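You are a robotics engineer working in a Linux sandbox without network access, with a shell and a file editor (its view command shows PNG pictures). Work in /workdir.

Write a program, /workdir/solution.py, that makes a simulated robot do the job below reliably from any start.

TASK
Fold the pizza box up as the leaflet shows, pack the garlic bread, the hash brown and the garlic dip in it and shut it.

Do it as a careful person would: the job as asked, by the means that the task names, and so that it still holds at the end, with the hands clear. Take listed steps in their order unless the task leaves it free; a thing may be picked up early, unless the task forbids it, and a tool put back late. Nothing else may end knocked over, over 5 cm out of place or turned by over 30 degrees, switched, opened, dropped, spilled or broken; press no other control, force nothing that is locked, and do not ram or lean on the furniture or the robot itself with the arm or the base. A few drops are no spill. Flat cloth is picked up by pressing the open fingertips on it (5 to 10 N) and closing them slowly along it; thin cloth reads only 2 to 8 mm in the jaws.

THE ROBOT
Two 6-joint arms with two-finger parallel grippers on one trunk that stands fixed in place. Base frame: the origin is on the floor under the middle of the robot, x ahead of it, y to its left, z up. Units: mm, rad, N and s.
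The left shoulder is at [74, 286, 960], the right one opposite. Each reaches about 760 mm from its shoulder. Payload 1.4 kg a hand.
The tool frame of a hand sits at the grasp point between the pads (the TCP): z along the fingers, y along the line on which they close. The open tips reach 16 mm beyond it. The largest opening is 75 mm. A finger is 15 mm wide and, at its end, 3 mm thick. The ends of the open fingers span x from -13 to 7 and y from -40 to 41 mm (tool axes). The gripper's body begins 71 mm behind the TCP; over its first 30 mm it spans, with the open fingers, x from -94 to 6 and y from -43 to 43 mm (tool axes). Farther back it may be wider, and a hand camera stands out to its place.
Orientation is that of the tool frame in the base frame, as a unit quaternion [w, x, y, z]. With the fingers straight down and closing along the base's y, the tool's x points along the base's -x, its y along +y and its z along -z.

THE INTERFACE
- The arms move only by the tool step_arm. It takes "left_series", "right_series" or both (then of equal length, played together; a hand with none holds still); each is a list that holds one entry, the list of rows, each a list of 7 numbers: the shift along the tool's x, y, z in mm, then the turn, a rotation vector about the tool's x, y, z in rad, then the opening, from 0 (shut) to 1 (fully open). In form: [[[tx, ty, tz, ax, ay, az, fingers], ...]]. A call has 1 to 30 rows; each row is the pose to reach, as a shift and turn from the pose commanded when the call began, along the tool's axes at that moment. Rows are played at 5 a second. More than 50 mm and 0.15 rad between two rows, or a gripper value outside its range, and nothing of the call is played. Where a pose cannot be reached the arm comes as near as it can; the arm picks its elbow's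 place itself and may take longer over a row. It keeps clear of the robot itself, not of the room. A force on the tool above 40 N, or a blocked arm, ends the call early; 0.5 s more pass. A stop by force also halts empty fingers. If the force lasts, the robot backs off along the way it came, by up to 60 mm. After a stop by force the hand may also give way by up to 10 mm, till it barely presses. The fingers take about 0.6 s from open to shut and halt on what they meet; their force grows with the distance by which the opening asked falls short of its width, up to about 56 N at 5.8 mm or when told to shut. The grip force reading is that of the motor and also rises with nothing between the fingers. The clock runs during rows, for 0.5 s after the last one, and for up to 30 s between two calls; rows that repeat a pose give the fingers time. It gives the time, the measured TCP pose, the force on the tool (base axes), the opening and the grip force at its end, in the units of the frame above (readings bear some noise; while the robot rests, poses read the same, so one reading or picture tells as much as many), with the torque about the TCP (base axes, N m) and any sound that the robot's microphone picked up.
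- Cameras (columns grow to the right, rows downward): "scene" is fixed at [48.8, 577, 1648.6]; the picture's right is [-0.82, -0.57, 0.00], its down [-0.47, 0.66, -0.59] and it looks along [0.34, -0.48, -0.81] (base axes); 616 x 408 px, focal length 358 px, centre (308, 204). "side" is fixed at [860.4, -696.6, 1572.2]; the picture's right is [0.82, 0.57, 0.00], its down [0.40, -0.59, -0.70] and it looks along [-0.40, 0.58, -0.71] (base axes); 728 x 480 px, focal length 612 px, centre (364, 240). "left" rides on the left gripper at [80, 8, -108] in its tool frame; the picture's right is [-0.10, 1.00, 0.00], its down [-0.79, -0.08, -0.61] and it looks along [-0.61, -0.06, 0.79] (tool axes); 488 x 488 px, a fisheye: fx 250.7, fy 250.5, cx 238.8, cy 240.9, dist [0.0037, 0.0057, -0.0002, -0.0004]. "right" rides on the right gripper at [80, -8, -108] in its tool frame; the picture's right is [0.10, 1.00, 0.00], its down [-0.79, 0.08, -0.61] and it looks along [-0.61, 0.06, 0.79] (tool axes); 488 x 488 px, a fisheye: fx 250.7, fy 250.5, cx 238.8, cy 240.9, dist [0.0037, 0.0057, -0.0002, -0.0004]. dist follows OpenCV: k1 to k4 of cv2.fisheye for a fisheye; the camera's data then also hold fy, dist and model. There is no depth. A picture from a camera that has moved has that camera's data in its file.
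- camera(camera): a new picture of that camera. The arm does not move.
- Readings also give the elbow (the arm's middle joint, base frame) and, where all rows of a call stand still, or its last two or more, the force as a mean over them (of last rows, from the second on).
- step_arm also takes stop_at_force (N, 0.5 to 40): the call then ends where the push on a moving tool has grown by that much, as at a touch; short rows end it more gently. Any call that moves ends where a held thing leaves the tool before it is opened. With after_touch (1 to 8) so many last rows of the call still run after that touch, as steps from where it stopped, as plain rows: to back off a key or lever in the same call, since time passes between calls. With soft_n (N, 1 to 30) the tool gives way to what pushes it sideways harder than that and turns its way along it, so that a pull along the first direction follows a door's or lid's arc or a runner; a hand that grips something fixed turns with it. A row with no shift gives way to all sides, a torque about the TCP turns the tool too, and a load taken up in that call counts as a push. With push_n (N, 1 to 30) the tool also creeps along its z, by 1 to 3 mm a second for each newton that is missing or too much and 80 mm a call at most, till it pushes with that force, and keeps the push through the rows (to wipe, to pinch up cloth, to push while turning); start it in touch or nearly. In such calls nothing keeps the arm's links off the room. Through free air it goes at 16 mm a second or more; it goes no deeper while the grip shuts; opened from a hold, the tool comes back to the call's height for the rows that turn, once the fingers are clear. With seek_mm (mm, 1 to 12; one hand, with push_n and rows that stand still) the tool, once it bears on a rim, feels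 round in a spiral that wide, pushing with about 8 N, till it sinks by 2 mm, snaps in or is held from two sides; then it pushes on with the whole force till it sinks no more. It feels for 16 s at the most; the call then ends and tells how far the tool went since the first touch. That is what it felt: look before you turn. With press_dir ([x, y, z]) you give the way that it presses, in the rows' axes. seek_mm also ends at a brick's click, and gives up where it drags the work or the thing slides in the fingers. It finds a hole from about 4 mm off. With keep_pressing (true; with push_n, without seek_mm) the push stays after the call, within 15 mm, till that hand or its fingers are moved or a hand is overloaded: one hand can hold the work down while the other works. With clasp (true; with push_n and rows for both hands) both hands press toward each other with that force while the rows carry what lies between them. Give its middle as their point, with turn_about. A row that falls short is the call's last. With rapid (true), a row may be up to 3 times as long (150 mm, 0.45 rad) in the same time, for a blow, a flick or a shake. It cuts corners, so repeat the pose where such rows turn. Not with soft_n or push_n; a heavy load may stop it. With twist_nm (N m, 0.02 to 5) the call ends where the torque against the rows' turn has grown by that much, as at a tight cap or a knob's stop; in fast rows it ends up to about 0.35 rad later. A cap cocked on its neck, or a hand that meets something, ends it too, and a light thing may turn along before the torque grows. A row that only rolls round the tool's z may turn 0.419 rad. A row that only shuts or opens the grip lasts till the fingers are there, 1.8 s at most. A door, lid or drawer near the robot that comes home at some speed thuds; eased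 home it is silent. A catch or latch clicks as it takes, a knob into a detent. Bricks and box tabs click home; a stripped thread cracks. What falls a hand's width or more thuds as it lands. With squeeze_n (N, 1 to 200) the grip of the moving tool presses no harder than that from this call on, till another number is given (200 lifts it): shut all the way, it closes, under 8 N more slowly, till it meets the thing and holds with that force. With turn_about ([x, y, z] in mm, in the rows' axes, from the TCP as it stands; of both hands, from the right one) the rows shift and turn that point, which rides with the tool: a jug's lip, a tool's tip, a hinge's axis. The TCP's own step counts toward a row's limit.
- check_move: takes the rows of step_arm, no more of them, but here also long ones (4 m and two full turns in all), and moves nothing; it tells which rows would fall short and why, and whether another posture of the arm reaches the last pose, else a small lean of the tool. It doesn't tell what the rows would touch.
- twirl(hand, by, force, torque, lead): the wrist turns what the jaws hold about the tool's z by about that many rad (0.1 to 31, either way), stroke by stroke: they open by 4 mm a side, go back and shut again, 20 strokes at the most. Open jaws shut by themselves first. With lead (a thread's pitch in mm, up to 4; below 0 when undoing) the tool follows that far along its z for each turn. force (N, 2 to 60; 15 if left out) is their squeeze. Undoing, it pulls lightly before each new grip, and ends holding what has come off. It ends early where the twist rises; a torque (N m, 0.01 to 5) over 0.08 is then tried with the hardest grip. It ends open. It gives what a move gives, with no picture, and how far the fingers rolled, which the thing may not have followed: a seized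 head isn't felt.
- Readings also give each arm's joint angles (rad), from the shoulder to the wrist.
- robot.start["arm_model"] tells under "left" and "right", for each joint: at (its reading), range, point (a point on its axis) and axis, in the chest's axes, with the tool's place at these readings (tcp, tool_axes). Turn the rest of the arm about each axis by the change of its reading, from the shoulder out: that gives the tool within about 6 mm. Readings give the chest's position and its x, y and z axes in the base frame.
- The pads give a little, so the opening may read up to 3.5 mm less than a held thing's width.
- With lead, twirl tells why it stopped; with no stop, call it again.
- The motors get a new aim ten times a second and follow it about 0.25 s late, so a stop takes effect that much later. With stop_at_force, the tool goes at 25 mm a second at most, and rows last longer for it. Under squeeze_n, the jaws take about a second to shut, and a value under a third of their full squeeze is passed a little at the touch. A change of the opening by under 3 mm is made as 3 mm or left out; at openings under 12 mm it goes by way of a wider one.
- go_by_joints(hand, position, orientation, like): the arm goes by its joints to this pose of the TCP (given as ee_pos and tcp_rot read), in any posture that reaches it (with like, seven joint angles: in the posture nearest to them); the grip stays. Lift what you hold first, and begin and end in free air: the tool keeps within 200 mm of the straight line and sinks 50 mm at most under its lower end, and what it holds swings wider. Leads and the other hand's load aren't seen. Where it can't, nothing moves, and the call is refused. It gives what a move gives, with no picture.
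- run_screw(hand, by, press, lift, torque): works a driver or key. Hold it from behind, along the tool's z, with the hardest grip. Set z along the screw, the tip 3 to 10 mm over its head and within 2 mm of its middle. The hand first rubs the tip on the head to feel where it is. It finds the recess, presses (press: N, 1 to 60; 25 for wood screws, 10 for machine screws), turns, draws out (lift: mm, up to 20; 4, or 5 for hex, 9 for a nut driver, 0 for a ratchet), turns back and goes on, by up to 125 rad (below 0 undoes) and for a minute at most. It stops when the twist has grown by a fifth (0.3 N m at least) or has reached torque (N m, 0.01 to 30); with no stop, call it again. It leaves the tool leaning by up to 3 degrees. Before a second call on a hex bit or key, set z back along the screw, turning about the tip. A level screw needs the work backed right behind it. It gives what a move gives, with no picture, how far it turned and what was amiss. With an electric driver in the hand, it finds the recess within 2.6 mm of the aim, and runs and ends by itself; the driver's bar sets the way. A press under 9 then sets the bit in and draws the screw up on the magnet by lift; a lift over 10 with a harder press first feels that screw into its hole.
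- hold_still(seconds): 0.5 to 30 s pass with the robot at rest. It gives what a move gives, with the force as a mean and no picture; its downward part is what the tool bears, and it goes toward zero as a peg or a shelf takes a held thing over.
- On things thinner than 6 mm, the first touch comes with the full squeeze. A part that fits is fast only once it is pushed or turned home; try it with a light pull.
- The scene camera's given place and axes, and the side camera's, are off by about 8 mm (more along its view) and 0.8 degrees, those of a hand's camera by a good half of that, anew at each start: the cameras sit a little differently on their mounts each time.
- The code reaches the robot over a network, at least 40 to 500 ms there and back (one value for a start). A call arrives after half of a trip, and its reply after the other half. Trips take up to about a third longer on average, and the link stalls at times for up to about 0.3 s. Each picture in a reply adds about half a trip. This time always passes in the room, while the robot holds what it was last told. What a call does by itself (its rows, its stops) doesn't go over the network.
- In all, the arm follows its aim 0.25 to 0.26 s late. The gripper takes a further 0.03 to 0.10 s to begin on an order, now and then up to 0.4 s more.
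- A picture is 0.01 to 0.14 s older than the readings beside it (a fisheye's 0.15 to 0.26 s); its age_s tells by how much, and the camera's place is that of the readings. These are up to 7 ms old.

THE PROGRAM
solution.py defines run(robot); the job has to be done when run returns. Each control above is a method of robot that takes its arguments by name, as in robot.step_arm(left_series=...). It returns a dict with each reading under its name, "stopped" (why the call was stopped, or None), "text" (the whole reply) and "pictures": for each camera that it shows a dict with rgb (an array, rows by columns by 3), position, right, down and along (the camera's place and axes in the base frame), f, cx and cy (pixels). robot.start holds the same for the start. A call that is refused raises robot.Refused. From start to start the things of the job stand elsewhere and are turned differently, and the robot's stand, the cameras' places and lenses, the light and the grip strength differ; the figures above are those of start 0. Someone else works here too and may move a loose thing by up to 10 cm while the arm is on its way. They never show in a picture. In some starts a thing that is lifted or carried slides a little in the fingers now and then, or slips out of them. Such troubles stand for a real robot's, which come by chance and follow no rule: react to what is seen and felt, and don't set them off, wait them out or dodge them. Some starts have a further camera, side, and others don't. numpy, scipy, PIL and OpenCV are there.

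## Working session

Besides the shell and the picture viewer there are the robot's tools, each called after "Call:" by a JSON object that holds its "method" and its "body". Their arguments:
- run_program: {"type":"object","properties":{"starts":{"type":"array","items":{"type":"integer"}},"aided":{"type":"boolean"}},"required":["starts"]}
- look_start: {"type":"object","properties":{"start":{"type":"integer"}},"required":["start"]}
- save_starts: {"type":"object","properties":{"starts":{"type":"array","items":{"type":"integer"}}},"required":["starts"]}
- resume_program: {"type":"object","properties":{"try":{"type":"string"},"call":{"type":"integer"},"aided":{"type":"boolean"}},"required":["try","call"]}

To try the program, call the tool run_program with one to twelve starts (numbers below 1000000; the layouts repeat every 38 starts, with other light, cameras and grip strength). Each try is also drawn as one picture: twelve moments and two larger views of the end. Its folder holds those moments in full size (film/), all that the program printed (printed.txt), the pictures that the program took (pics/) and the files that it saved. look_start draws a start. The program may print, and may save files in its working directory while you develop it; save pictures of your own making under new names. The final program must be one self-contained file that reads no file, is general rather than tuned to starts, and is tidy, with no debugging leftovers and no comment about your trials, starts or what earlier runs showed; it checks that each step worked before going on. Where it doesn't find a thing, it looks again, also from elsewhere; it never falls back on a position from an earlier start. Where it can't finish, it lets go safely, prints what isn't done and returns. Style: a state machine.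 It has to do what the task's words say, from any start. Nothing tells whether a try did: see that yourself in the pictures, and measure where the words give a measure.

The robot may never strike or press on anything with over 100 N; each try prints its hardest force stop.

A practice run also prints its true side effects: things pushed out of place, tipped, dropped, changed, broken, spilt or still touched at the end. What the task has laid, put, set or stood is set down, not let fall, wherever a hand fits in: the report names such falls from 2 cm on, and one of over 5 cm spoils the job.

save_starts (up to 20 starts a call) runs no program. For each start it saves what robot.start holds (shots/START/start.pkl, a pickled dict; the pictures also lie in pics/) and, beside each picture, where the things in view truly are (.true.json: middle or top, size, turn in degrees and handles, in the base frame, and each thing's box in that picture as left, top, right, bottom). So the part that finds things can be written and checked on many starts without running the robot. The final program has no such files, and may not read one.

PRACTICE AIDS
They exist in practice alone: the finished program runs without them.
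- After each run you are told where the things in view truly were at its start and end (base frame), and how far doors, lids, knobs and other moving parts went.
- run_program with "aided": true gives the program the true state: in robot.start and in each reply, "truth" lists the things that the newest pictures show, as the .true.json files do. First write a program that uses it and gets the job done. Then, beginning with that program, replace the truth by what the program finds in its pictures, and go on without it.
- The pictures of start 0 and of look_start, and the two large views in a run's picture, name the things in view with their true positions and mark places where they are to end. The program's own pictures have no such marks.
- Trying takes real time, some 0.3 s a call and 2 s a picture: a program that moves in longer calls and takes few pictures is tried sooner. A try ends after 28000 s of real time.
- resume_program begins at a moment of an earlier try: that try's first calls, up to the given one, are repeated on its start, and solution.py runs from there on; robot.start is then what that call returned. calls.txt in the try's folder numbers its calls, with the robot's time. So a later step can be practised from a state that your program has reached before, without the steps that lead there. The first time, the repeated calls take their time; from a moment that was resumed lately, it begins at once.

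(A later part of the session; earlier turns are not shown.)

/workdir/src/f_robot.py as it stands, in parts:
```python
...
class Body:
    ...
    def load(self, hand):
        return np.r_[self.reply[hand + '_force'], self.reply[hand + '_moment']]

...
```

```bash
cd /workdir; sed -n 174,194p dev/x_new.py; ls runs | tail -8; cat runs/056*35*/printed.txt | head -60; cat runs/057*/printed.txt runs/058*/printed.txt runs/059*/printed.txt runs/060*/printed.txt
```

```text
def straddle(B,flip,u,lean,v,z,w,push=0,down=0,**k):
    R=tool_axes(B[:3,:3]@[0,sind(lean),-cosd(lean)],flip*B[:3,0]); tip=TIP-np.sign(R[:,1]@B[:3,1])*Y*finger_offset(w)
    return Stop(at_tip(apply(B,[u,v,z]),R,tip),w,push=push*B[:3,1]-down*Z,tip=tip,**k)
def across_wall(B,flip,u,v,z,gap,down=0,**k):
    """vertical hand, the inner fingertip's pad at (v, z), the other pad `gap` farther out"""
    R=tool_axes(-Z,flip*B[:3,0]); tip=TIP+np.sign(R[:,1]@B[:3,1])*Y*gap/2
    return Stop(at_tip(apply(B,[u,v,z]),R,tip),gap*JAW,push=-down*Z,tip=tip,**k)
def hold_side(b,spy,h='left',side='side-',v=72,lean=20,press=8):
    B=b.belief.box(); a=spy.folds()[side]; T=lambda r,f:side_tool(b.belief.box(),side,r,f[1],f[0],24,f[2])
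    s,(f,)=best(b,h,[((f,v,l),) for f in(1,-1) for v in(72,55) for l in(20,0)],lambda f:[(T(a,f),30),(T(91,f),3),(backed(T(a,f),60),36)],[side]); print('hold',f,'%.0f'%s,end='')
    travel(b,h,backed(T(a,f),60),36); sync(b,spy,h); mid=apply(B,[-SIDE_U,20,0]); P=T(91,f)
    b.trace(h,[Stop(T(a,f),pace=25),Stop(T(a,f)),Stop(T(a,f),0),Stop(P,rows=3),Stop(P,push=-press*Z,rows=3)],squeeze_n=200); print(' w%.1f'%b.width(h),spy.show('side-','side+'),b.load(h)); return P
def roller(B,flip,u,lean,front,top,inner,along,w,force,**k):
    """the upper fingertip on the outside of the inner wall, `along` mm from its crease"""
    P=B@panel_poses({'front':front,'top':top,'inner':inner})['inner']; R=tool_axes(B[:3,:3]@[0,sind(lean),-cosd(lean)],flip*B[:3,0]); tip=TIP+np.sign(R[:,1]@B[:3,1])*Y*finger_offset(w)
    return Stop(at_tip(apply(P,[u,INNER_V-along,0]),R,tip),w,push=force*P[:3,2],tip=tip,**k)
def do_roll(b,spy,h='right',u=-15):
    P=hold_side(b,spy); spy.mark('held'); B=b.belief.box(); F=spy.folds(); f0=F['front']; t0=F['top']+F['inner']; say=lambda n:print(' '+n,spy.show('front','top','inner','side+','front ear+'),'w%.1f'%b.width(h),b.load(h)[:3])
    first=lambda f:roller(b.belief.box(),f,u,50,f0,t0,0,28,58,0).tool
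    s,(f,)=best(b,h,[(1,),(-1,)],lambda f:[(backed(first(f),40),58),(first(f),58),(roller(B,f,u,0,90,90,90,33,10,0).tool,10),(raised(roller(B,f,u,0,90,90,90,33,10,0).tool,50),40)],['front','top','inner','front ear+','front ear-']); print('roll',f,'%.0f'%s)
    travel(b,h,backed(first(f),40),58); sync(b,spy,h); B=b.belief.box(); R=lambda *a,**k:roller(B,f,u,*a,**k)
053_start35
054_start35
055_start35
056_start35
057_start35
058_start35
059_start35
060_start35
 0 90.0 70.3 109.8 w8.4 g43 [-0.3 -2.4  6.2] z15.4
SOUND heard: click, click
 slid 89.9 80.4 100.0 w9.2 g9 [ 1.  -3.1 12.5] z14.5
 open 89.5 80.2 98.8 w24.1 g0 [ 2.2  0.8 -0.4] z66.4
 p3 89.5 81.5 97.6 w75.0 g0 [0.5 2.6 5.7] z55.3
 p12 89.4 85.5 93.6 w75.0 g0 [-0.6  0.1 14.6] z54.1
 p22 89.9 93.2 85.9 w75.0 g0 [ 1.   1.3 25.5] z53.8
 -> 89.4 93.3 85.9 w75.0 g0 [-0.3 -0.1 -0.7] z88.3

  why (50, 25, -30, 0) [(74, 40), (78, 40), (84, 40), (64, 40), (30, 40), (5, 40)]
tip 88 50 25 -30 0 15 w8.7 bent top=88 back=82 lid=8 box 403 67 -1 89 [ 0.6  0.5  3.5 -0.2  0.1  0. ]
 -> side-=89 side+=89 front ear-=90 front ear+=90 back ear-=83 back ear+=83 front=89 top=88 inner=91 back=28 lid=7 wing+=1 box 370 182 -15 
== tip @153 t=404
spin 0 -1 15 w2.2 -> side-=90 back=26 box 385 213 159  [ 3.8 -0.5  7.7 -0.1  0.7  1. ]
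== spin @157 t=417
wing- 10 30 42 23 w0.0 back=27 flap=0 wing-=0 box 385 213 159  bent side-=90 back=42 lid=2 flap=-16 wing-=14 box 389 227 150  w0.0 [ 3.4 -6.3  2.2 -0.1  0.4 -0.2]
 look right 20 0.06 1.9 [ 6.2  6.3 -0.6] {}
 -> side-=90 back=37 lid=2 flap=-5 wing-=2 box 388 227 151 
== wing- @166 t=446
wing+ 10 30 53 19FAILED the right arm stopped: right hand out of reach, approached as far as the arm can: row 11 (row 11: the arm would meet the robot's body; short by 14.0 mm and 0.035 rad)
spin 20 -1 6 w2.2 -> side-=89 back=28 box 401 218 148 20 [-1.9 -0.9 -1.   0.1 -0.1  0.1]
== spin @158 t=419
wing- 10 0 28 40 w1.7 back=28 flap=0 wing-=-0 box 401 218 148 20 bent side-=89 back=27 lid=9 flap=-8 wing-=153 box 402 218 149 19 w1.7 [-0.1 -0.4  0.1  0.1  0.1 -0.2]
 -> side-=89 back=27 lid=8 flap=-1 wing-=92 box 401 219 148 19
== wing- @169 t=446
wing+ 10 0 27 40FAILED the right arm stopped: right hand out of reach, approached as far as the arm can: row 13 (row 13: the arm would meet the robot's body; short by 4.0 mm and 0.0 rad)
wing+ 10 0 27 40 w2.0 back=27 flap=-1 wing+=0 box 417 220 163 19 bent side-=90 back=26 lid=9 flap=-12 wing+=154 box 419 222 163 18 w2.0 [-0.6  0.2  0.4 -0.  -0.2  0.2]
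 -> side-=90 back=26 lid=9 flap=-1 wing+=92 box 418 220 163 19
== wing+ @182 t=480
unspin back=23 lid=8 wing-=91 wing+=92 box 362 141 -16 
== unspin @185 t=489
flap 50 0 -1 20 23 8(boxerr [-0.4 -3.5  0.2] ) w2.2 back=23 flap=19 box 362 141 -16 1 bent back=22 lid=9 flap=132 wing-=91 wing+=92 box 362 135 -16 1 w2.2 [ 0.1 -0.4  1.1 -0.1  0.1  0. ]
 -> back=23 lid=8 flap=78 wing-=91 wing+=92 box 361 139 -16 
== flap @194 t=517
garlic bread w44.5 g1.7 w39.8 [401.0, 131.0, 812.0] -> [40.1  2.6 13. ] 0 back=23 box 361 139 -16 
hash brown w47.6 g3.3 w47.6 [334.0, 191.0, 817.0] -> [-39.8  39.6  12. ] 0 back=23 box 361 139 -16 
garlic dip w51.2 g6.4 w51.2 [309.0, 111.0, 823.0] -> [-42.3 -41.7  17. ] 0 back=23 box 361 139 -16 
== food @215 t=564
hold 0 0 -1 22
push 24 0 22
== ready @220 t=574
 up back=82 lid=21 flap=78 wing-=91 wing+=92 box 360 136 -16  [1.5 1.  0.5] [ 0.4 -0.1 10.3]
 A back=90 lid=22 flap=79 wing-=91 wing+=92 box 357 130 -14  [ 3.  16.2 10. ] [ 3.2  0.5 13.2]
 look right 9 0.01 1.5 [-2.7  0.7  0.2] {}
 anchor back=85 lid=18 flap=79 wing-=91 wing+=92 box 378 92 -21 26 [0.2 0.3 1. ] [-0.6 -0.3 12.7]
[  -1.5 -121.1   39.6]
== anchor @227 t=585
 D back=91 lid=70 flap=-38 wing-=91 wing+=92 box 387 76 -23 6 [ 0.2 16.3 11.2] [ 0.8 -6.7 25.6]
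== D @229 t=587
 funnel back=87 lid=73 flap=-56 wing-=91 wing+=92 box 385 76 -21 4 [ 1.6 13.6 11.2] [-0.2 -9.5 13. ]
FAILED the left arm stopped: stopped in row 4 (left hand): the force on the tool passed its limit at 49 N (the readings are from after the stop); the commanded pose is now the measured one
 hover back ear-=82 back ear+=81 back=23 lid=8 flap=78 box 361 139 -16  [ 0.2  0.  -1.7] [-0.1  0.4  0.7] [-104.1   57.8 -104.1   57.8]
 anchor back ear-=82 back ear+=81 back=23 lid=8 flap=78 box 361 139 -16  [-0.4  0.1  0. ] [-1.6 -1.4 17.8] [-102.7   54.8 -102.7   54.8]
push 24 0 26
== ready @220 t=574
 up back ear-=89 back ear+=81 back=23 lid=21 flap=78 box 361 138 -16  [-0.2  0.1  0.3] [-0.7 -0.9 17.4] [-101.9   55.1 -101.9   55.1]
 46 back ear-=90 back ear+=81 back=23 lid=45 flap=78 box 361 138 -16  [-1.2  0.   1. ] [-0.5 -0.5 16.4] [-102.1   54.9 -102.1   54.9]
 D back ear-=90 back ear+=81 back=90 lid=70 flap=77 box 361 138 -16  [1.1 0.1 1.8] [-1.8 -0.7 17. ] [-102.1   55.  -102.1   55. ]
== D @226 t=582
 funnel back ear-=90 back ear+=81 back=90 lid=70 flap=93 box 361 138 -16  [1.1 1.  2.1] [ 0.4 -1.2 17.3] [-101.2   55.2  -94.2   57.9]
 in back ear-=90 back ear+=81 back=90 lid=81 flap=107 box 361 138 -16  [-0.4  1.1  4.8] [ 0.2 -1.3 16.4] [-101.8   54.7  -95.1   57.3]
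== in @230 t=586
 away back ear-=90 back ear+=81 back=90 lid=84 flap=93 box 361 138 -16  [ 0.5 -0.2  2.7] [1.  1.2 0.4] [-169.7  122.6 -161.9  125.6]
 home back ear-=90 back ear+=81 back=88 lid=94 flap=86 box 361 138 -16  [-1.4  1.3 11.3] [0.1 0.5 0.1] [-170.2  122.3 -162.4  125.3]
== home @235 t=597
 free back ear-=89 back ear+=81 back=88 lid=94 flap=85 box 361 138 -16  [ 0.2  0.4 -1.8] [ 0.4 -0.6 -1. ] [-170.6  122.1 -162.8  125. ]
```

```bash
cd /workdir; ls runs; for d in runs/05[0-5]*; do echo "## $d"; cat $d/printed.txt | cut -c1-260; done | head -150
```

```text
003_start0
004_start0
005_start0
006_start0
007_start0
008_start0
009_start2
010_start1
010_start2
011_start23
012_start23
013_start23
014_start23
015_start23
016_start23
017_start23
018_start23
019_start17
020_start17
021_start17
021_start35
021_start55
022_start17
023_start17
023_start55
024_start17
024_start35
024_start55
025_start17
025_start24
025_start35
026_start17
026_start35
027_start17
027_start35
028_start35
028_start73
029_start35
029_start73
030_start17
030_start35
031_start35
032_start35
033_start35
034_start35
035_start35
036_start35
037_start35
038_start35
039_start17
039_start35
040_start35
041_start17
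041_start35
042_start17
042_start35
043_start17
043_start35
044_start17
044_start35
045_start17
045_start35
046_start35
047_start35
048_start35
049_start35
050_start35
051_start35
052_start35
053_start35
054_start35
055_start35
056_start35
057_start35
058_start35
059_start35
060_start35
## runs/050_start35
hook 1 13 w12.9 front=51 top=5 inner=6 box 393 287 -7 1 w2.5 front=53 top=12 inner=13 box 392 281 -7 
 bent front=18 top=9 inner=112 box 391 268 -7  w2.5 [-0.9  0.4  3.2  0.1  0.   0. ]
 -> side-=79 side+=89 front ear-=87 front ear+=87 back ear-=80 back ear+=79 front=30 top=1 inner=65 wing+=1 box 392 266 -7 
== hook @123 t=343
grab side- -1 16 w2.2 carried side-=79 box 366 186 -14 
== carry @128 t=353
hold 1 5 w2.2 side-=91 side+=89 box 366 185 -14  [ 1.2  1.9  8.5 -0.2  0.  -0. ]
== held @131 t=364
roll -1 12
 up side+=89 front ear+=90 front=90 top=7 inner=103 box 366 185 -14  w52.1 [-0.1 -1.1  2.3]
 down side+=90 front ear+=90 front=91 top=28 inner=133 box 362 177 -16  w20.4 [2.1 5.9 5.1]
 shut side+=91 front ear+=90 front=91 top=56 inner=123 box 362 179 -15  w8.7 [-1.3 -1.6  4. ]
== shut @142 t=382
 open side+=90 front ear+=90 front=89 top=41 inner=118 box 362 179 -15  w23.5 [0.7 0.6 1.5]
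 -> side+=90 front ear+=88 front=52 top=25 inner=78 box 364 179 -15  w75.0 [ 0.9  0.9 -0.1]
== roll @146 t=387
## runs/051_start35
hook 1 4 w2.8 front=41 top=1 inner=1 box 389 255 -8 
 bent front=10 top=92 inner=5 box 367 194 -15  w2.5 [ 1.4  1.3  4.7  0.2  0.1 -0.1]
 -> front=22 top=53 inner=1 box 361 188 -14 
== hook @122 t=343
hold 1 2FAILED the left arm stopped: left hand out of reach, approached as far as the arm can: row 14 (row 14: joint 6 at its end (1 is at the shoulder); short by 3.0 mm and 0.035 rad)
## runs/052_start35
hold (-1, 55, 0) 10 w2.2 side-=91 side+=89 box 363 188 -15  [ 0.7  0.   4.2 -0.   0.   0. ]
== held @125 t=350
roll -1 4
 up side+=90 front ear+=92 front=90 top=94 inner=7 box 363 188 -15  w54.6 [-0.4 -0.9  1.9]
 down side+=90 front ear+=90 front=89 top=97 inner=62 box 362 185 -15  w21.3 [1.9 2.4 7.1]
 shut side+=90 front ear+=90 front=90 top=73 inner=97 box 362 185 -15  w13.7 [ 1.7 -2.  10.7]
== shut @133 t=362
 open side+=90 front ear+=90 front=88 top=78 inner=80 box 362 185 -15  w23.8 [-1.1 -2.1  1. ]
 -> side+=90 front ear+=88 front=51 top=56 inner=51 box 363 186 -15  w74.5 [-0.2 -0.6 -0.9]
== roll @137 t=367
## runs/053_start35
roll -1 4
 up side+=90 front ear+=91 front=90 top=95 inner=7 box 363 188 -15  w54.6 [ 0.3 -3.5  4.5]
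 down side+=90 front ear+=90 front=89 top=97 inner=62 box 362 186 -15  w25.2 [1.8 2.3 7.1]
== down @131 t=360
 shut side+=90 front ear+=90 front=90 top=70 inner=110 box 362 187 -15  w8.4 [-0.3 -2.4  6.2]
== shut @133 t=363
 open side+=90 front ear+=90 front=90 top=70 inner=108 box 362 187 -15  w24.4 [ 0.5 -1.1  1.6]
 -> side+=90 front ear+=90 front=90 top=70 inner=107 box 362 187 -15  w75.0 [ 0.5  0.1 -0.5]
## runs/054_start35
press -1 25
 p3 side+=90 front ear+=90 front=90 top=70 inner=106 box 362 187 -15  w74.8 [2.5 3.2 9.2]
 p8 side+=90 front ear+=90 front=90 top=70 inner=106 box 362 187 -15  w74.8 [ 2.4  3.5 12.7]
 p14 side+=90 front ear+=90 front=90 top=71 inner=106 box 362 187 -15  w74.8 [-0.7 -1.4 16.7]
 p20 side+=90 front ear+=90 front=90 top=71 inner=106 box 362 187 -15  w75.0 [ 0.1  0.1 24.7]
 p26 side+=90 front ear+=90 front=90 top=71 inner=106 box 362 187 -15  w75.0 [ 0.2  0.3 30. ]
 -> side+=90 front ear+=90 front=90 top=70 inner=106 box 362 187 -15  w75.0 [-0.5 -1.4  1.1]
## runs/055_start35
 30 90.0 70.4 109.7 w8.7 g32 [ 0.3 -3.   6.2]
 22 90.0 70.6 109.5 w8.7 g22 [-0.1 -3.3  6.6]
 16 90.0 70.8 109.3 w9.0 g16 [ 0.6 -1.3  6.1]
 12 89.9 71.2 108.9 w9.0 g11 [-0.5 -2.   6.2]
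 9 89.9 71.5 108.6 w9.0 g11 [ 0.7 -1.6  6.5]
 6 89.8 75.8 104.5 w9.2 g6 [ 0.7 -0.9  5.8]
```

```bash
cd /workdir; for d in runs/048* runs/049*; do echo "## $d"; cat $d/printed.txt | cut -c1-330; done | head -90; ls runs/060_start35 runs/060_start35/pics | head -60
```

```text
## runs/048_start35
hold 1 11 w2.2 side-=92 side+=89 box 382 160 -5  [-1.7  0.2 18.   0.1  0.  -0.1]
== held @128 t=358
roll -1 -4
 up side-=91 side+=88 front ear-=90 front ear+=90 front=90 top=5 inner=68 box 386 164 -3  w44.8 [ 1.2 -6.2  0.9]
 over side-=91 side+=88 front ear-=91 front ear+=91 front=90 top=11 inner=116 box 386 165 -3  w37.5 [-0.1 -8.2  7.8]
 down side-=92 side+=89 front ear-=90 front ear+=90 front=90 top=21 inner=134 box 386 165 -3  w23.5 [ 0.6 -5.4 10. ]
 shut side-=92 side+=89 front ear-=90 front ear+=90 front=91 top=56 inner=123 box 386 164 -4  w8.4 [-0.6 -1.6  9.1]
== shut @139 t=373
 look right 44 0.26 1.5 [-1.  -4.1  0. ] {}
 -> side-=90 side+=90 front ear-=89 front ear+=89 front=77 top=15 inner=109 box 358 100 -6 14 w41.4 [ 1.3  1.1 -0.6]
== roll @142 t=377
## runs/049_start35
hook 1 13 w2.5 front=39 top=15 inner=21 box 392 264 -7 
 bent front=21 top=45 inner=74 box 390 265 -7  w2.5 [-0.1 -0.8  3.9  0.1  0.1 -0. ]
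 -> side-=79 side+=89 front ear-=87 front ear+=87 back ear-=80 back ear+=80 front=33 top=24 inner=42 wing+=1 box 390 264 -7 
== hook @121 t=340
grab side- -1 -0 w2.2 carried side-=79 box 378 158 -5 
== carry @126 t=350
hold 1 9 w2.2 side-=91 side+=89 box 379 158 -5  [ 0.1 -2.7 15.3  0.5  0.   0.1]
== held @129 t=361
roll -1 -3
 up side+=89 front ear+=90 front=90 top=42 inner=68 box 379 158 -5  w52.1 [-1.5 -2.3  4.1]
 down side+=89 front ear+=90 front=90 top=52 inner=122 box 379 156 -6  w20.2 [-0.4  2.8  2.1]
 shut side+=89 front ear+=90 front=91 top=57 inner=123 box 379 156 -6  w8.4 [-0.3 -0.2  0.6]
== shut @137 t=374
 open side+=89 front ear+=90 front=89 top=45 inner=114 box 379 156 -6  w24.1 [3.4 2.  1.2]
 -> side+=89 front ear+=88 front=52 top=29 inner=70 box 380 156 -5  w75.0 [ 0.3 -0.5 -0.3]
== roll @141 t=380
runs/060_start35:
calls.txt
film
film.png
log.pkl
pics
printed.txt
solution.py

runs/060_start35/pics:
267_right.json
267_right.png
269_right.json
269_right.png
274_right.json
274_right.png
276_right.json
276_right.png
278_right.json
278_right.png
280_right.json
280_right.png
283_right.json
283_right.png
285_right.json
285_right.png
288_right.json
288_right.png
291_right.json
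291_right.png
292_scene.json
292_scene.png
```

View /workdir/start0/pics/000_side.png

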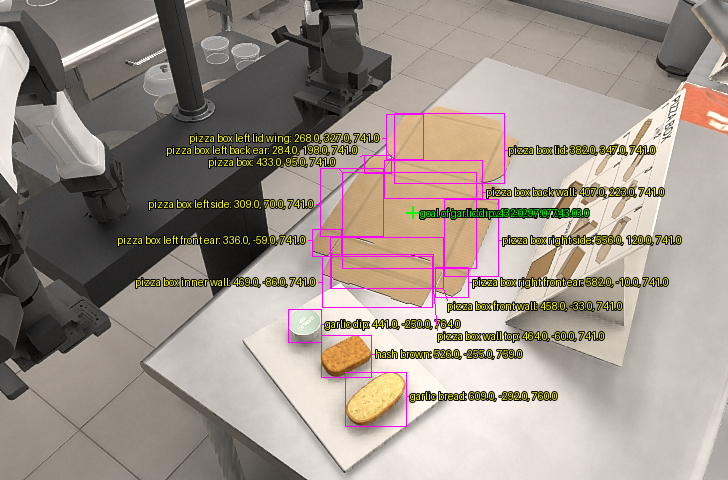

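```bash
cd /workdir; for d in runs/045*17 runs/045*35 runs/046* runs/047*; do echo "## $d"; cat $d/printed.txt | cut -c1-330; done | head -90
```

```text
## runs/045_start17
box [364.1 249.4  -5.1]  box 364 249 -5 
== cal @9 t=13
 drag  box 398 327 -2 
== drag @12 t=18
front ear- 1 4 bent 6 -> front ear-=6 box 401 334 -2 
front ear- 1 7 bent 47 -> front ear-=19 box 402 339 -2 
front ear+ 1 31 bent 45 -> front ear+=18 box 402 343 -2 
edge -1 64 4 edge w41.4 bent side-=60 front ear-=11 box 343 333 1  w41.3 -> side-=32 front ear-=15 box 381 313 1 
== edge- @37 t=83
edge 1 64 16 edge w41.4 bent side+=63 front ear+=12 box 383 312 -1  w41.4 -> side+=34 front ear+=14 box 334 304 -2 
== edge+ @44 t=104
turn 1 70 153 7 w13 side+=39 box 317 305 -3  w2 side+=66 box 327 302 -2 2 pinch w2.1 a69 s37 bent side+=152 box 399 326 0  -> side+=90 front ear+=-21 back ear+=-22 box 411 300 0 
== side+ @53 t=138
turn 1 64 136 5 w8 side-=38 box 430 301 1  w2 side-=60 box 418 298 0 1 pinch w2.0 a62 s40 bent side-=135 box 377 299 0  -> side-=79 front ear-=8 back ear-=-1 box 385 253 -4 
== side- @62 t=166
front ear+ (1, 150) 34 bent 141 -> side+=87 front ear+=82 box 389 263 -10 
front ear- (1, 150) 30 bent 150 -> side-=79 front ear-=87 box 390 262 -9 
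back ear+ (-1, 140) 26 bent 137 -> side+=88 back ear+=79 box 391 259 -7 
back ear- (-1, 140) 40 bent 138 -> side-=79 back ear-=79 box 386 258 -9 
== ears @90 t=253
== calr @101 t=274
grab side- -1 21 w2.2 carried side-=79 box 385 244 -8 
grab side- 1 20FAILED the left arm stopped: left hand out of reach, approached as far as the arm can: row 10 (row 10: the arm would meet the robot's body; short by 4.0 mm and 0.122 rad)
## runs/045_start35
box [404.  235.3 -11.1]  box 405 235 -11 
== cal @9 t=14
 drag  box 399 328 -2 
== drag @12 t=20
front ear- 1 2 bent 46 -> front ear-=18 box 401 335 -3 
front ear+ 1 34 bent 46 -> front ear+=19 box 400 339 -2 
edge -1 64 4 edge w41.4 bent side-=63 front ear-=16 box 344 331 0  w41.4 -> side-=33 front ear-=18 box 382 312 1 
== edge- @31 t=72
edge 1 64 16 edge w41.7 bent side+=65 front ear+=16 box 386 309 -1  w41.4 -> side+=36 front ear+=18 box 335 302 -2 
== edge+ @38 t=94
turn 1 72 153 8 w14 side+=41 box 323 304 -3  w2 side+=68 box 331 302 -3 2 pinch w2.2 a70 s38 bent side+=152 box 397 326 0  -> side+=90 front ear+=-20 back ear+=-22 box 411 300 0 
== side+ @47 t=129
turn 1 65 136 6 w12 side-=37 box 427 302 1  w2 side-=61 box 415 299 0 2 pinch w2.2 a64 s39 bent side-=134 box 382 299 -1  -> side-=78 front ear-=8 back ear-=-0 box 385 254 -4 
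== side- @56 t=158
front ear+ (1, 150) 34 bent 148 -> side+=89 front ear+=88 box 385 254 -4 
front ear- (1, 150) 35 bent 149 -> side-=79 front ear-=87 box 387 255 -3 
back ear+ (-1, 140) 39 bent 138 -> side+=89 back ear+=80 box 390 253 -2 
back ear- (-1, 140) 40 bent 139 -> side-=79 back ear-=80 box 391 254 -3 
== ears @84 t=249
 look right 157 0.34 1.9 [-0.7 -1.2 -0.7] {}
== calr @95 t=272
grab side- 1 23 w2.2 carried side-=79 box 386 246 -7 
grab side- 1 20 w2.2 front -1 7
 lifted side-=83 front=0 box 395 245 -7 17
 under front=0 top=0 inner=1 box 395 245 -7 17 [-0.4 -0.2  1.1]
 w2.5 front=16 top=4 inner=1 box 395 246 -7 18 [-0.7 -2.  -0.3]
 bent side-=79 side+=89 front ear-=87 front ear+=89 back ear-=80 back ear+=80 front=80 top=3 wing+=1 box 389 252 -7  [-0.7 -1.8  7.3  0.1  0.1 -0. ]
 -> side-=79 side+=89 front ear-=87 front ear+=88 back ear-=80 back ear+=80 front=42 top=1 wing+=1 box 389 255 -7 
== front @114 t=318
hook 1 9 w2.5 front=38 top=16 inner=21 box 389 260 -7 
 bent side-=79 side+=89 front ear-=87 front ear+=86 back ear-=80 back ear+=80 front=20 top=13 inner=121 wing+=1 box 387 260 -7  [-1.3  0.3  2.9  0.1  0.   0.1]
 -> side-=79 side+=89 front ear-=87 front ear+=86 back ear-=80 back ear+=80 front=33 top=5 inner=68 wing+=1 box 389 256 -8 
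== hook @120 t=335
grab side- -1 1 w2.2 carried side-=79 box 382 160 -5 
== carry @125 t=346
hold 1 11FAILED the left arm stopped: left hand out of reach, approached as far as the arm can: row 12 (row 12: the arm would meet the robot's body; short by 7.0 mm and 0.14 rad)
## runs/046_start35
hold 1 11FAILED the left arm stopped: left hand out of reach, approached as far as the arm can: row 12 (row 12: the arm would meet the robot's body; short by 7.0 mm and 0.14 rad)
## runs/047_start35
hold 1 11 w2.2 side-=91 side+=89 box 382 159 -5  [-1.7 -1.8 14.1  0.4 -0.  -0.1]
== held @128 t=358
roll -1 -4
 up side-=91 side+=88 front ear-=90 front ear+=90 front=90 top=5 inner=68 box 386 166 -3  w44.5 [-0.1 -4.9  0.9]
 over side-=91 side+=88 front ear-=90 front ear+=90 front=90 top=12 inner=116 box 386 166 -3  w37.2 [-1.3 -9.   7.8]
FAILED the right arm stopped: stopped in row 5 (right hand): the held thing left the tool; the commanded pose is now the measured one
```

```bash
cd /workdir; python3 - <<'P'
import pickle,numpy as np
L=pickle.load(open('dev/layouts.pkl','rb')); R=pickle.load(open('dev/room.pkl','rb'))
print(type(R), list(R[0].keys()) if isinstance(R[0],dict) else R[0])
print(L[0].keys())
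for k in ('garlic bread','order board','garlic dip'): print(L[0].get(k))
E={310:(3,4,6,11,14,18,26,27,28,36),260:(0,5,9,10,12,13,19,21,25,31,33,37),210:(2,7,15,16,17,20,30,32,34,35),160:(1,8,22,23,24,29)}
for n in range(38):
    l=L[n]; e=[k for k,v in E.items() if n in v][0]
    f=lambda k:'(%4.0f %4.0f %4.0f)'%(*l[k]['centre'][:2],l[k].get('yaw') or 0) if k in l else '(     none     )'
    print(n,e,'box',f('pizza box'),'board',f('order board'),'br',f('garlic bread'),'ha',f('hash brown'),'dip',f('garlic dip'),'leaf',np.round(R[n]['leaf']).astype(int))
P
```

```text
<class 'dict'> ['leaf', 'score', 'eyes', 'edges']
dict_keys(['pizza box', 'garlic bread', 'pizza box inside', 'hash brown', 'garlic dip', 'pizza box left side', 'pizza box left front ear', 'pizza box left back ear', 'pizza box front wall', 'pizza box wall top', 'pizza box back wall', 'pizza box inner wall', 'pizza box left lid wing', 'pizza box right side', 'pizza box right front ear', 'pizza box lid'])
{'name': 'garlic bread', 'centre': [609.0, -292.0, 760.0], 'size': [104.0, 49.0, 21.0], 'yaw': -103.0, 'tilt': 0, 'foot_top_z': [750.0, 771.0], 'box': [96, 299, 109, 313]}
None
{'name': 'garlic dip', 'centre': [441.0, -250.0, 764.0], 'size': [53.0, 53.0, 28.0], 'yaw': -95.0, 'tilt': 0, 'foot_top_z': [750.0, 778.0], 'box': [82, 244, 111, 274]}
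0 260 box ( 433   95   11) board (     none     ) br ( 609 -292 -103) ha ( 526 -255 -113) dip ( 441 -250  -95) leaf [672 162   9]
1 160 box ( 341   84  -18) board ( 363 -344 -134) br ( 424 -404 -130) ha ( 366 -334 -140) dip ( 293 -290 -122) leaf [570  22   7]
2 210 box ( 373  127   -5) board ( 372 -296  -15) br ( 394 -213  -11) ha ( 361 -298  -21) dip ( 359 -383   -3) leaf [606  -8 -13]
3 310 box ( 490  150   30) board (     none     ) br ( 703 -275 -115) ha ( 629 -223 -125) dip ( 546 -201 -107) leaf [710 236   8]
4 310 box ( 470   69  -12) board ( 443 -311 -170) br ( 458 -394 -166) ha ( 452 -304 -176) dip ( 417 -226 -158) leaf [756  72 -16]
5 260 box ( 447   73   -9) board ( 547 -293   13) br ( 528 -210   17) ha ( 538 -300    7) dip ( 576 -376   25) leaf [688 100   7]
6 310 box ( 458  164   18) board (     none     ) br ( 481 -169   88) ha ( 569 -188   78) dip ( 654 -177   96) leaf [746  74   3]
7 210 box ( 366  184   24) board ( 431 -182 -101) br ( 514 -198  -97) ha ( 428 -171 -107) dip ( 342 -175  -89) leaf [626 190   8]
8 160 box ( 325  158   28) board ( 369 -298  -25) br ( 404 -220  -21) ha ( 358 -298  -31) dip ( 341 -382  -13) leaf [654 -44   9]
9 260 box ( 438  237   33) board (     none     ) br ( 419 -239  163) ha ( 461 -159  153) dip ( 472  -74  171) leaf [658 218  -4]
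10 260 box ( 418  232   12) board ( 431 -224   65) br ( 354 -188   69) ha ( 431 -235   59) dip ( 515 -253   77) leaf [694 192  18]
11 310 box ( 467  182   -1) board ( 496 -232 -150) br ( 538 -306 -146) ha ( 502 -223 -156) dip ( 443 -161 -138) leaf [756  76   4]
12 260 box ( 423   11   11) board (     none     ) br ( 531 -283   38) ha ( 574 -363   28) dip ( 637 -420   46) leaf [684  76  -7]
13 260 box ( 487   83   -1) board ( 491 -303   89) br ( 406 -301   93) ha ( 496 -313   83) dip ( 579 -295  101) leaf [700 -20   5]
14 310 box ( 472  236  -19) board (     none     ) br ( 550 -222 -162) ha ( 539 -133 -172) dip ( 499  -57 -154) leaf [720 282 -12]
15 210 box ( 411  174  -16) board ( 405 -250   34) br ( 358 -179   38) ha ( 399 -260   28) dip ( 462 -318   46) leaf [600  60   3]
16 210 box ( 412  130   -1) board ( 396 -290  -25) br ( 432 -213  -21) ha ( 385 -290  -31) dip ( 368 -374  -13) leaf [636  60  20]
17 210 box ( 364  249   -5) board ( 362 -156  180) br ( 362 -241 -176) ha ( 372 -151  174) dip ( 353  -68 -168) leaf [614 246   9]
18 310 box ( 489  211   11) board ( 506 -176   92) br ( 421 -179   96) ha ( 511 -186   86) dip ( 593 -163  104) leaf [726 272  -9]
19 260 box ( 425  228   -4) board (     none     ) br ( 444 -143   80) ha ( 529 -175   70) dip ( 614 -175   88) leaf [716 166   1]
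20 210 box ( 421  121  -10) board (     none     ) br ( 442 -304  119) ha ( 528 -275  109) dip ( 594 -221  127) leaf [646 100   6]
21 260 box ( 426  124   30) board (     none     ) br ( 619 -184  -25) ha ( 567 -258  -35) dip ( 544 -340  -17) leaf [698 144   9]
22 160 box ( 367  164    0) board (     none     ) br ( 562 -291 -123) ha ( 496 -228 -133) dip ( 418 -193 -115) leaf [558 160   9]
23 160 box ( 319   46   13) board ( 372 -363  178) br ( 369 -448 -178) ha ( 382 -358  172) dip ( 364 -275 -170) leaf [592   2   5]
24 160 box ( 325  222    1) board ( 373 -184   -8) br ( 385 -100   -4) ha ( 363 -188  -14) dip ( 371 -273    4) leaf [632 172   3]
25 260 box ( 431  259   29) board (     none     ) br ( 504  -70   15) ha ( 512 -160    5) dip ( 548 -237   23) leaf [720 212  -7]
26 310 box ( 482  139  -24) board ( 506 -268 -176) br ( 511 -353 -172) ha ( 515 -262  178) dip ( 490 -181 -164) leaf [722 102  -3]
27 310 box ( 491  102   24) board (     none     ) br ( 591 -237  -64) ha ( 504 -262  -74) dip ( 435 -311  -56) leaf [728 132  -2]
28 310 box ( 475  183  -19) board (     none     ) br ( 474 -193   86) ha ( 562 -216   76) dip ( 647 -207   94) leaf [738 142  12]
29 160 box ( 346   89   28) board (     none     ) br ( 550 -336 -100) ha ( 465 -305 -110) dip ( 380 -303  -92) leaf [608  34  13]
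30 210 box ( 380  109  -30) board ( 422 -295  -60) br ( 495 -252  -56) ha ( 412 -289  -66) dip ( 351 -348  -48) leaf [652  -8  11]
31 260 box ( 441  148  -34) board ( 524 -301  171) br ( 511 -385  175) ha ( 535 -298  165) dip ( 528 -213 -177) leaf [704 116 -11]
32 210 box ( 401  233   22) board (     none     ) br ( 512  -63   17) ha ( 523 -153    7) dip ( 561 -229   25) leaf [600 262   1]
33 260 box ( 445  169   10) board ( 526 -165   90) br ( 441 -165   94) ha ( 531 -175   84) dip ( 614 -155  102) leaf [738  80  -3]
34 210 box ( 409  217    8) board (     none     ) br ( 380 -212  116) ha ( 468 -188  106) dip ( 537 -138  124) leaf [602 200   7]
35 210 box ( 405  235  -11) board ( 435 -142 -174) br ( 444 -226 -170) ha ( 444 -136 -180) dip ( 415  -56 -162) leaf [680 108  11]
36 310 box ( 475  244    7) board ( 544 -143  -41) br ( 599  -79  -37) ha ( 533 -141  -47) dip ( 494 -217  -29) leaf [712 266   0]
37 260 box ( 453   68   20) board ( 589 -337 -142) br ( 641 -404 -138) ha ( 594 -327 -148) dip ( 527 -274 -130) leaf [682  60   2]
```

```bash
cd /workdir; mkdir -p old && cp -r src old/src_v1 && cp dev/rig.py dev/x_common.py dev/x_new.py dev/mk dev/lib.py old/; ls runs/045_start35/pics | head -12; ls runs/059_start35/pics | head; cat runs/059_start35/calls.txt | head -5; python3 - <<'P'
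import pickle,glob
for r in ('045_start35','059_start35','060_start35'):
    D=pickle.load(open(f'runs/{r}/log.pkl','rb')); c=[(e['n'],e['kw']['camera']) for e in D['log'] if e['name']=='camera']
    print(r,len(c),len(glob.glob(f'runs/{r}/pics/*.png')),c[:6])
e=[e for e in D['log'] if e['name']=='camera'][0]
print(e['reply']); print(e['true']['pizza box'], e['true']['pizza box lid'],e['true'].keys())
e=[e for e in D['log'] if e['name']=='step_arm'][0]
print(e['reply'])
P
```

```text
000_left.json
000_left.png
000_right.json
000_right.png
000_scene.json
000_scene.png
000_side.json
000_side.png
002_left.json
002_left.png
003_left.json
003_left.png
215_scene.json
215_scene.png
218_right.json
218_right.png
219_scene.json
219_scene.png
223_scene.json
223_scene.png
224_right.json
224_right.png
1 1.9 s step_arm
2 2.2 s camera
3 2.7 s camera
4 5.7 s step_arm
5 5.9 s camera
045_start35 41 45 [(2, 'left'), (3, 'left'), (5, 'left'), (7, 'left'), (9, 'left'), (12, 'left')]
059_start35 26 27 [(172, 'right'), (173, 'scene'), (177, 'scene'), (178, 'right'), (180, 'right'), (181, 'scene')]
060_start35 10 11 [(217, 'right'), (222, 'right'), (224, 'right'), (226, 'right'), (228, 'right'), (230, 'right')]
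{'stopped': None, 'text': 'taken', 'taken': ''}
{'name': 'pizza box', 'centre': [361.0, 139.0, 741.0], 'size': [203.0, 213.0, 3.0], 'yaw': -16.0, 'tilt': 0, 'foot_top_z': [740.0, 743.0]} {'name': 'pizza box lid', 'centre': [427.0, 367.0, 812.0], 'moves': 'turns', 'axis': [0.96, -0.28, 0.0], 'pivot': [403.0, 283.0, 760.0], 'now': 7.6, 'shut_open': [90.0, 0.0]} dict_keys(['pizza box', 'garlic bread', 'pizza box inside', 'hash brown', 'garlic dip', 'pizza box left front ear', 'pizza box front wall', 'pizza box wall top', 'pizza box inner wall', 'pizza box left side', 'pizza box right front ear', 'order board', 'pizza box right side', 'pizza box left back ear', 'pizza box back wall', 'pizza box right back ear', 'pizza box lid', 'pizza box left lid wing', 'pizza box right lid wing', 'pizza box leaflet', 'pizza box lid flap'])
{'stopped': None, 'text': "t: 567.9\nleft_ee_pos: [251.5, 484.4, 957.7]\nleft_tcp_rot: [0.016, 0.018, 1.0, 0.005]\nleft_force: [0.6, 0.2, 0.0]\nleft_moment: [0.03, 0.03, 0.0]\nleft_gripper_width: 75.0\nleft_gripper_force: 0.1\nleft_joint angles: [-0.667, 0.075, 0.0, 1.831, 1.206, 1.559, -0.703]\nleft_elbow: [91.0, 324.8, 1222.9]\nright_ee_pos: [331.7, 44.4, 865.3]\nright_tcp_rot: [0.025, 0.112, 0.954, 0.279]\nright_force: [1.3, 0.5, 0.1]\nright_moment: [-0.02, 0.02, 0.03]\nright_gripper_width: 31.1\nright_gripper_force: 0.0\nright_joint angles: [0.695, 0.449, 0.0, 1.888, 0.34, 1.229, 1.009]\nright_elbow: [163.1, -214.0, 1198.0]\nright joints allow a turn about the tool's z of: [1.047, -3.142]\nchest position: [0.2, 0.1, 959.9]\nchest axes: [[1.0, 0.0, 0.0], [0.0, 1.0, 0.0], [0.0, 0.0, 1.0]]", 't': 567.9, 'left_ee_pos': [251.5, 484.4, 957.7], 'left_tcp_rot': [0.016, 0.018, 1.0, 0.005], 'left_force': [0.6, 0.2, 0.0], 'left_moment': [0.03, 0.03, 0.0], 'left_gripper_width':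 75.0, 'left_gripper_force': 0.1, 'left_joint angles': [-0.667, 0.075, 0.0, 1.831, 1.206, 1.559, -0.703], 'left_elbow': [91.0, 324.8, 1222.9], 'right_ee_pos': [331.7, 44.4, 865.3], 'right_tcp_rot': [0.025, 0.112, 0.954, 0.279], 'right_force': [1.3, 0.5, 0.1], 'right_moment': [-0.02, 0.02, 0.03], 'right_gripper_width': 31.1, 'right_gripper_force': 0.0, 'right_joint angles': [0.695, 0.449, 0.0, 1.888, 0.34, 1.229, 1.009], 'right_elbow': [163.1, -214.0, 1198.0], "right joints allow a turn about the tool's z of": [1.047, -3.142], 'chest position': [0.2, 0.1, 959.9], 'chest axes': [[1.0, 0.0, 0.0], [0.0, 1.0, 0.0], [0.0, 0.0, 1.0]]}
```

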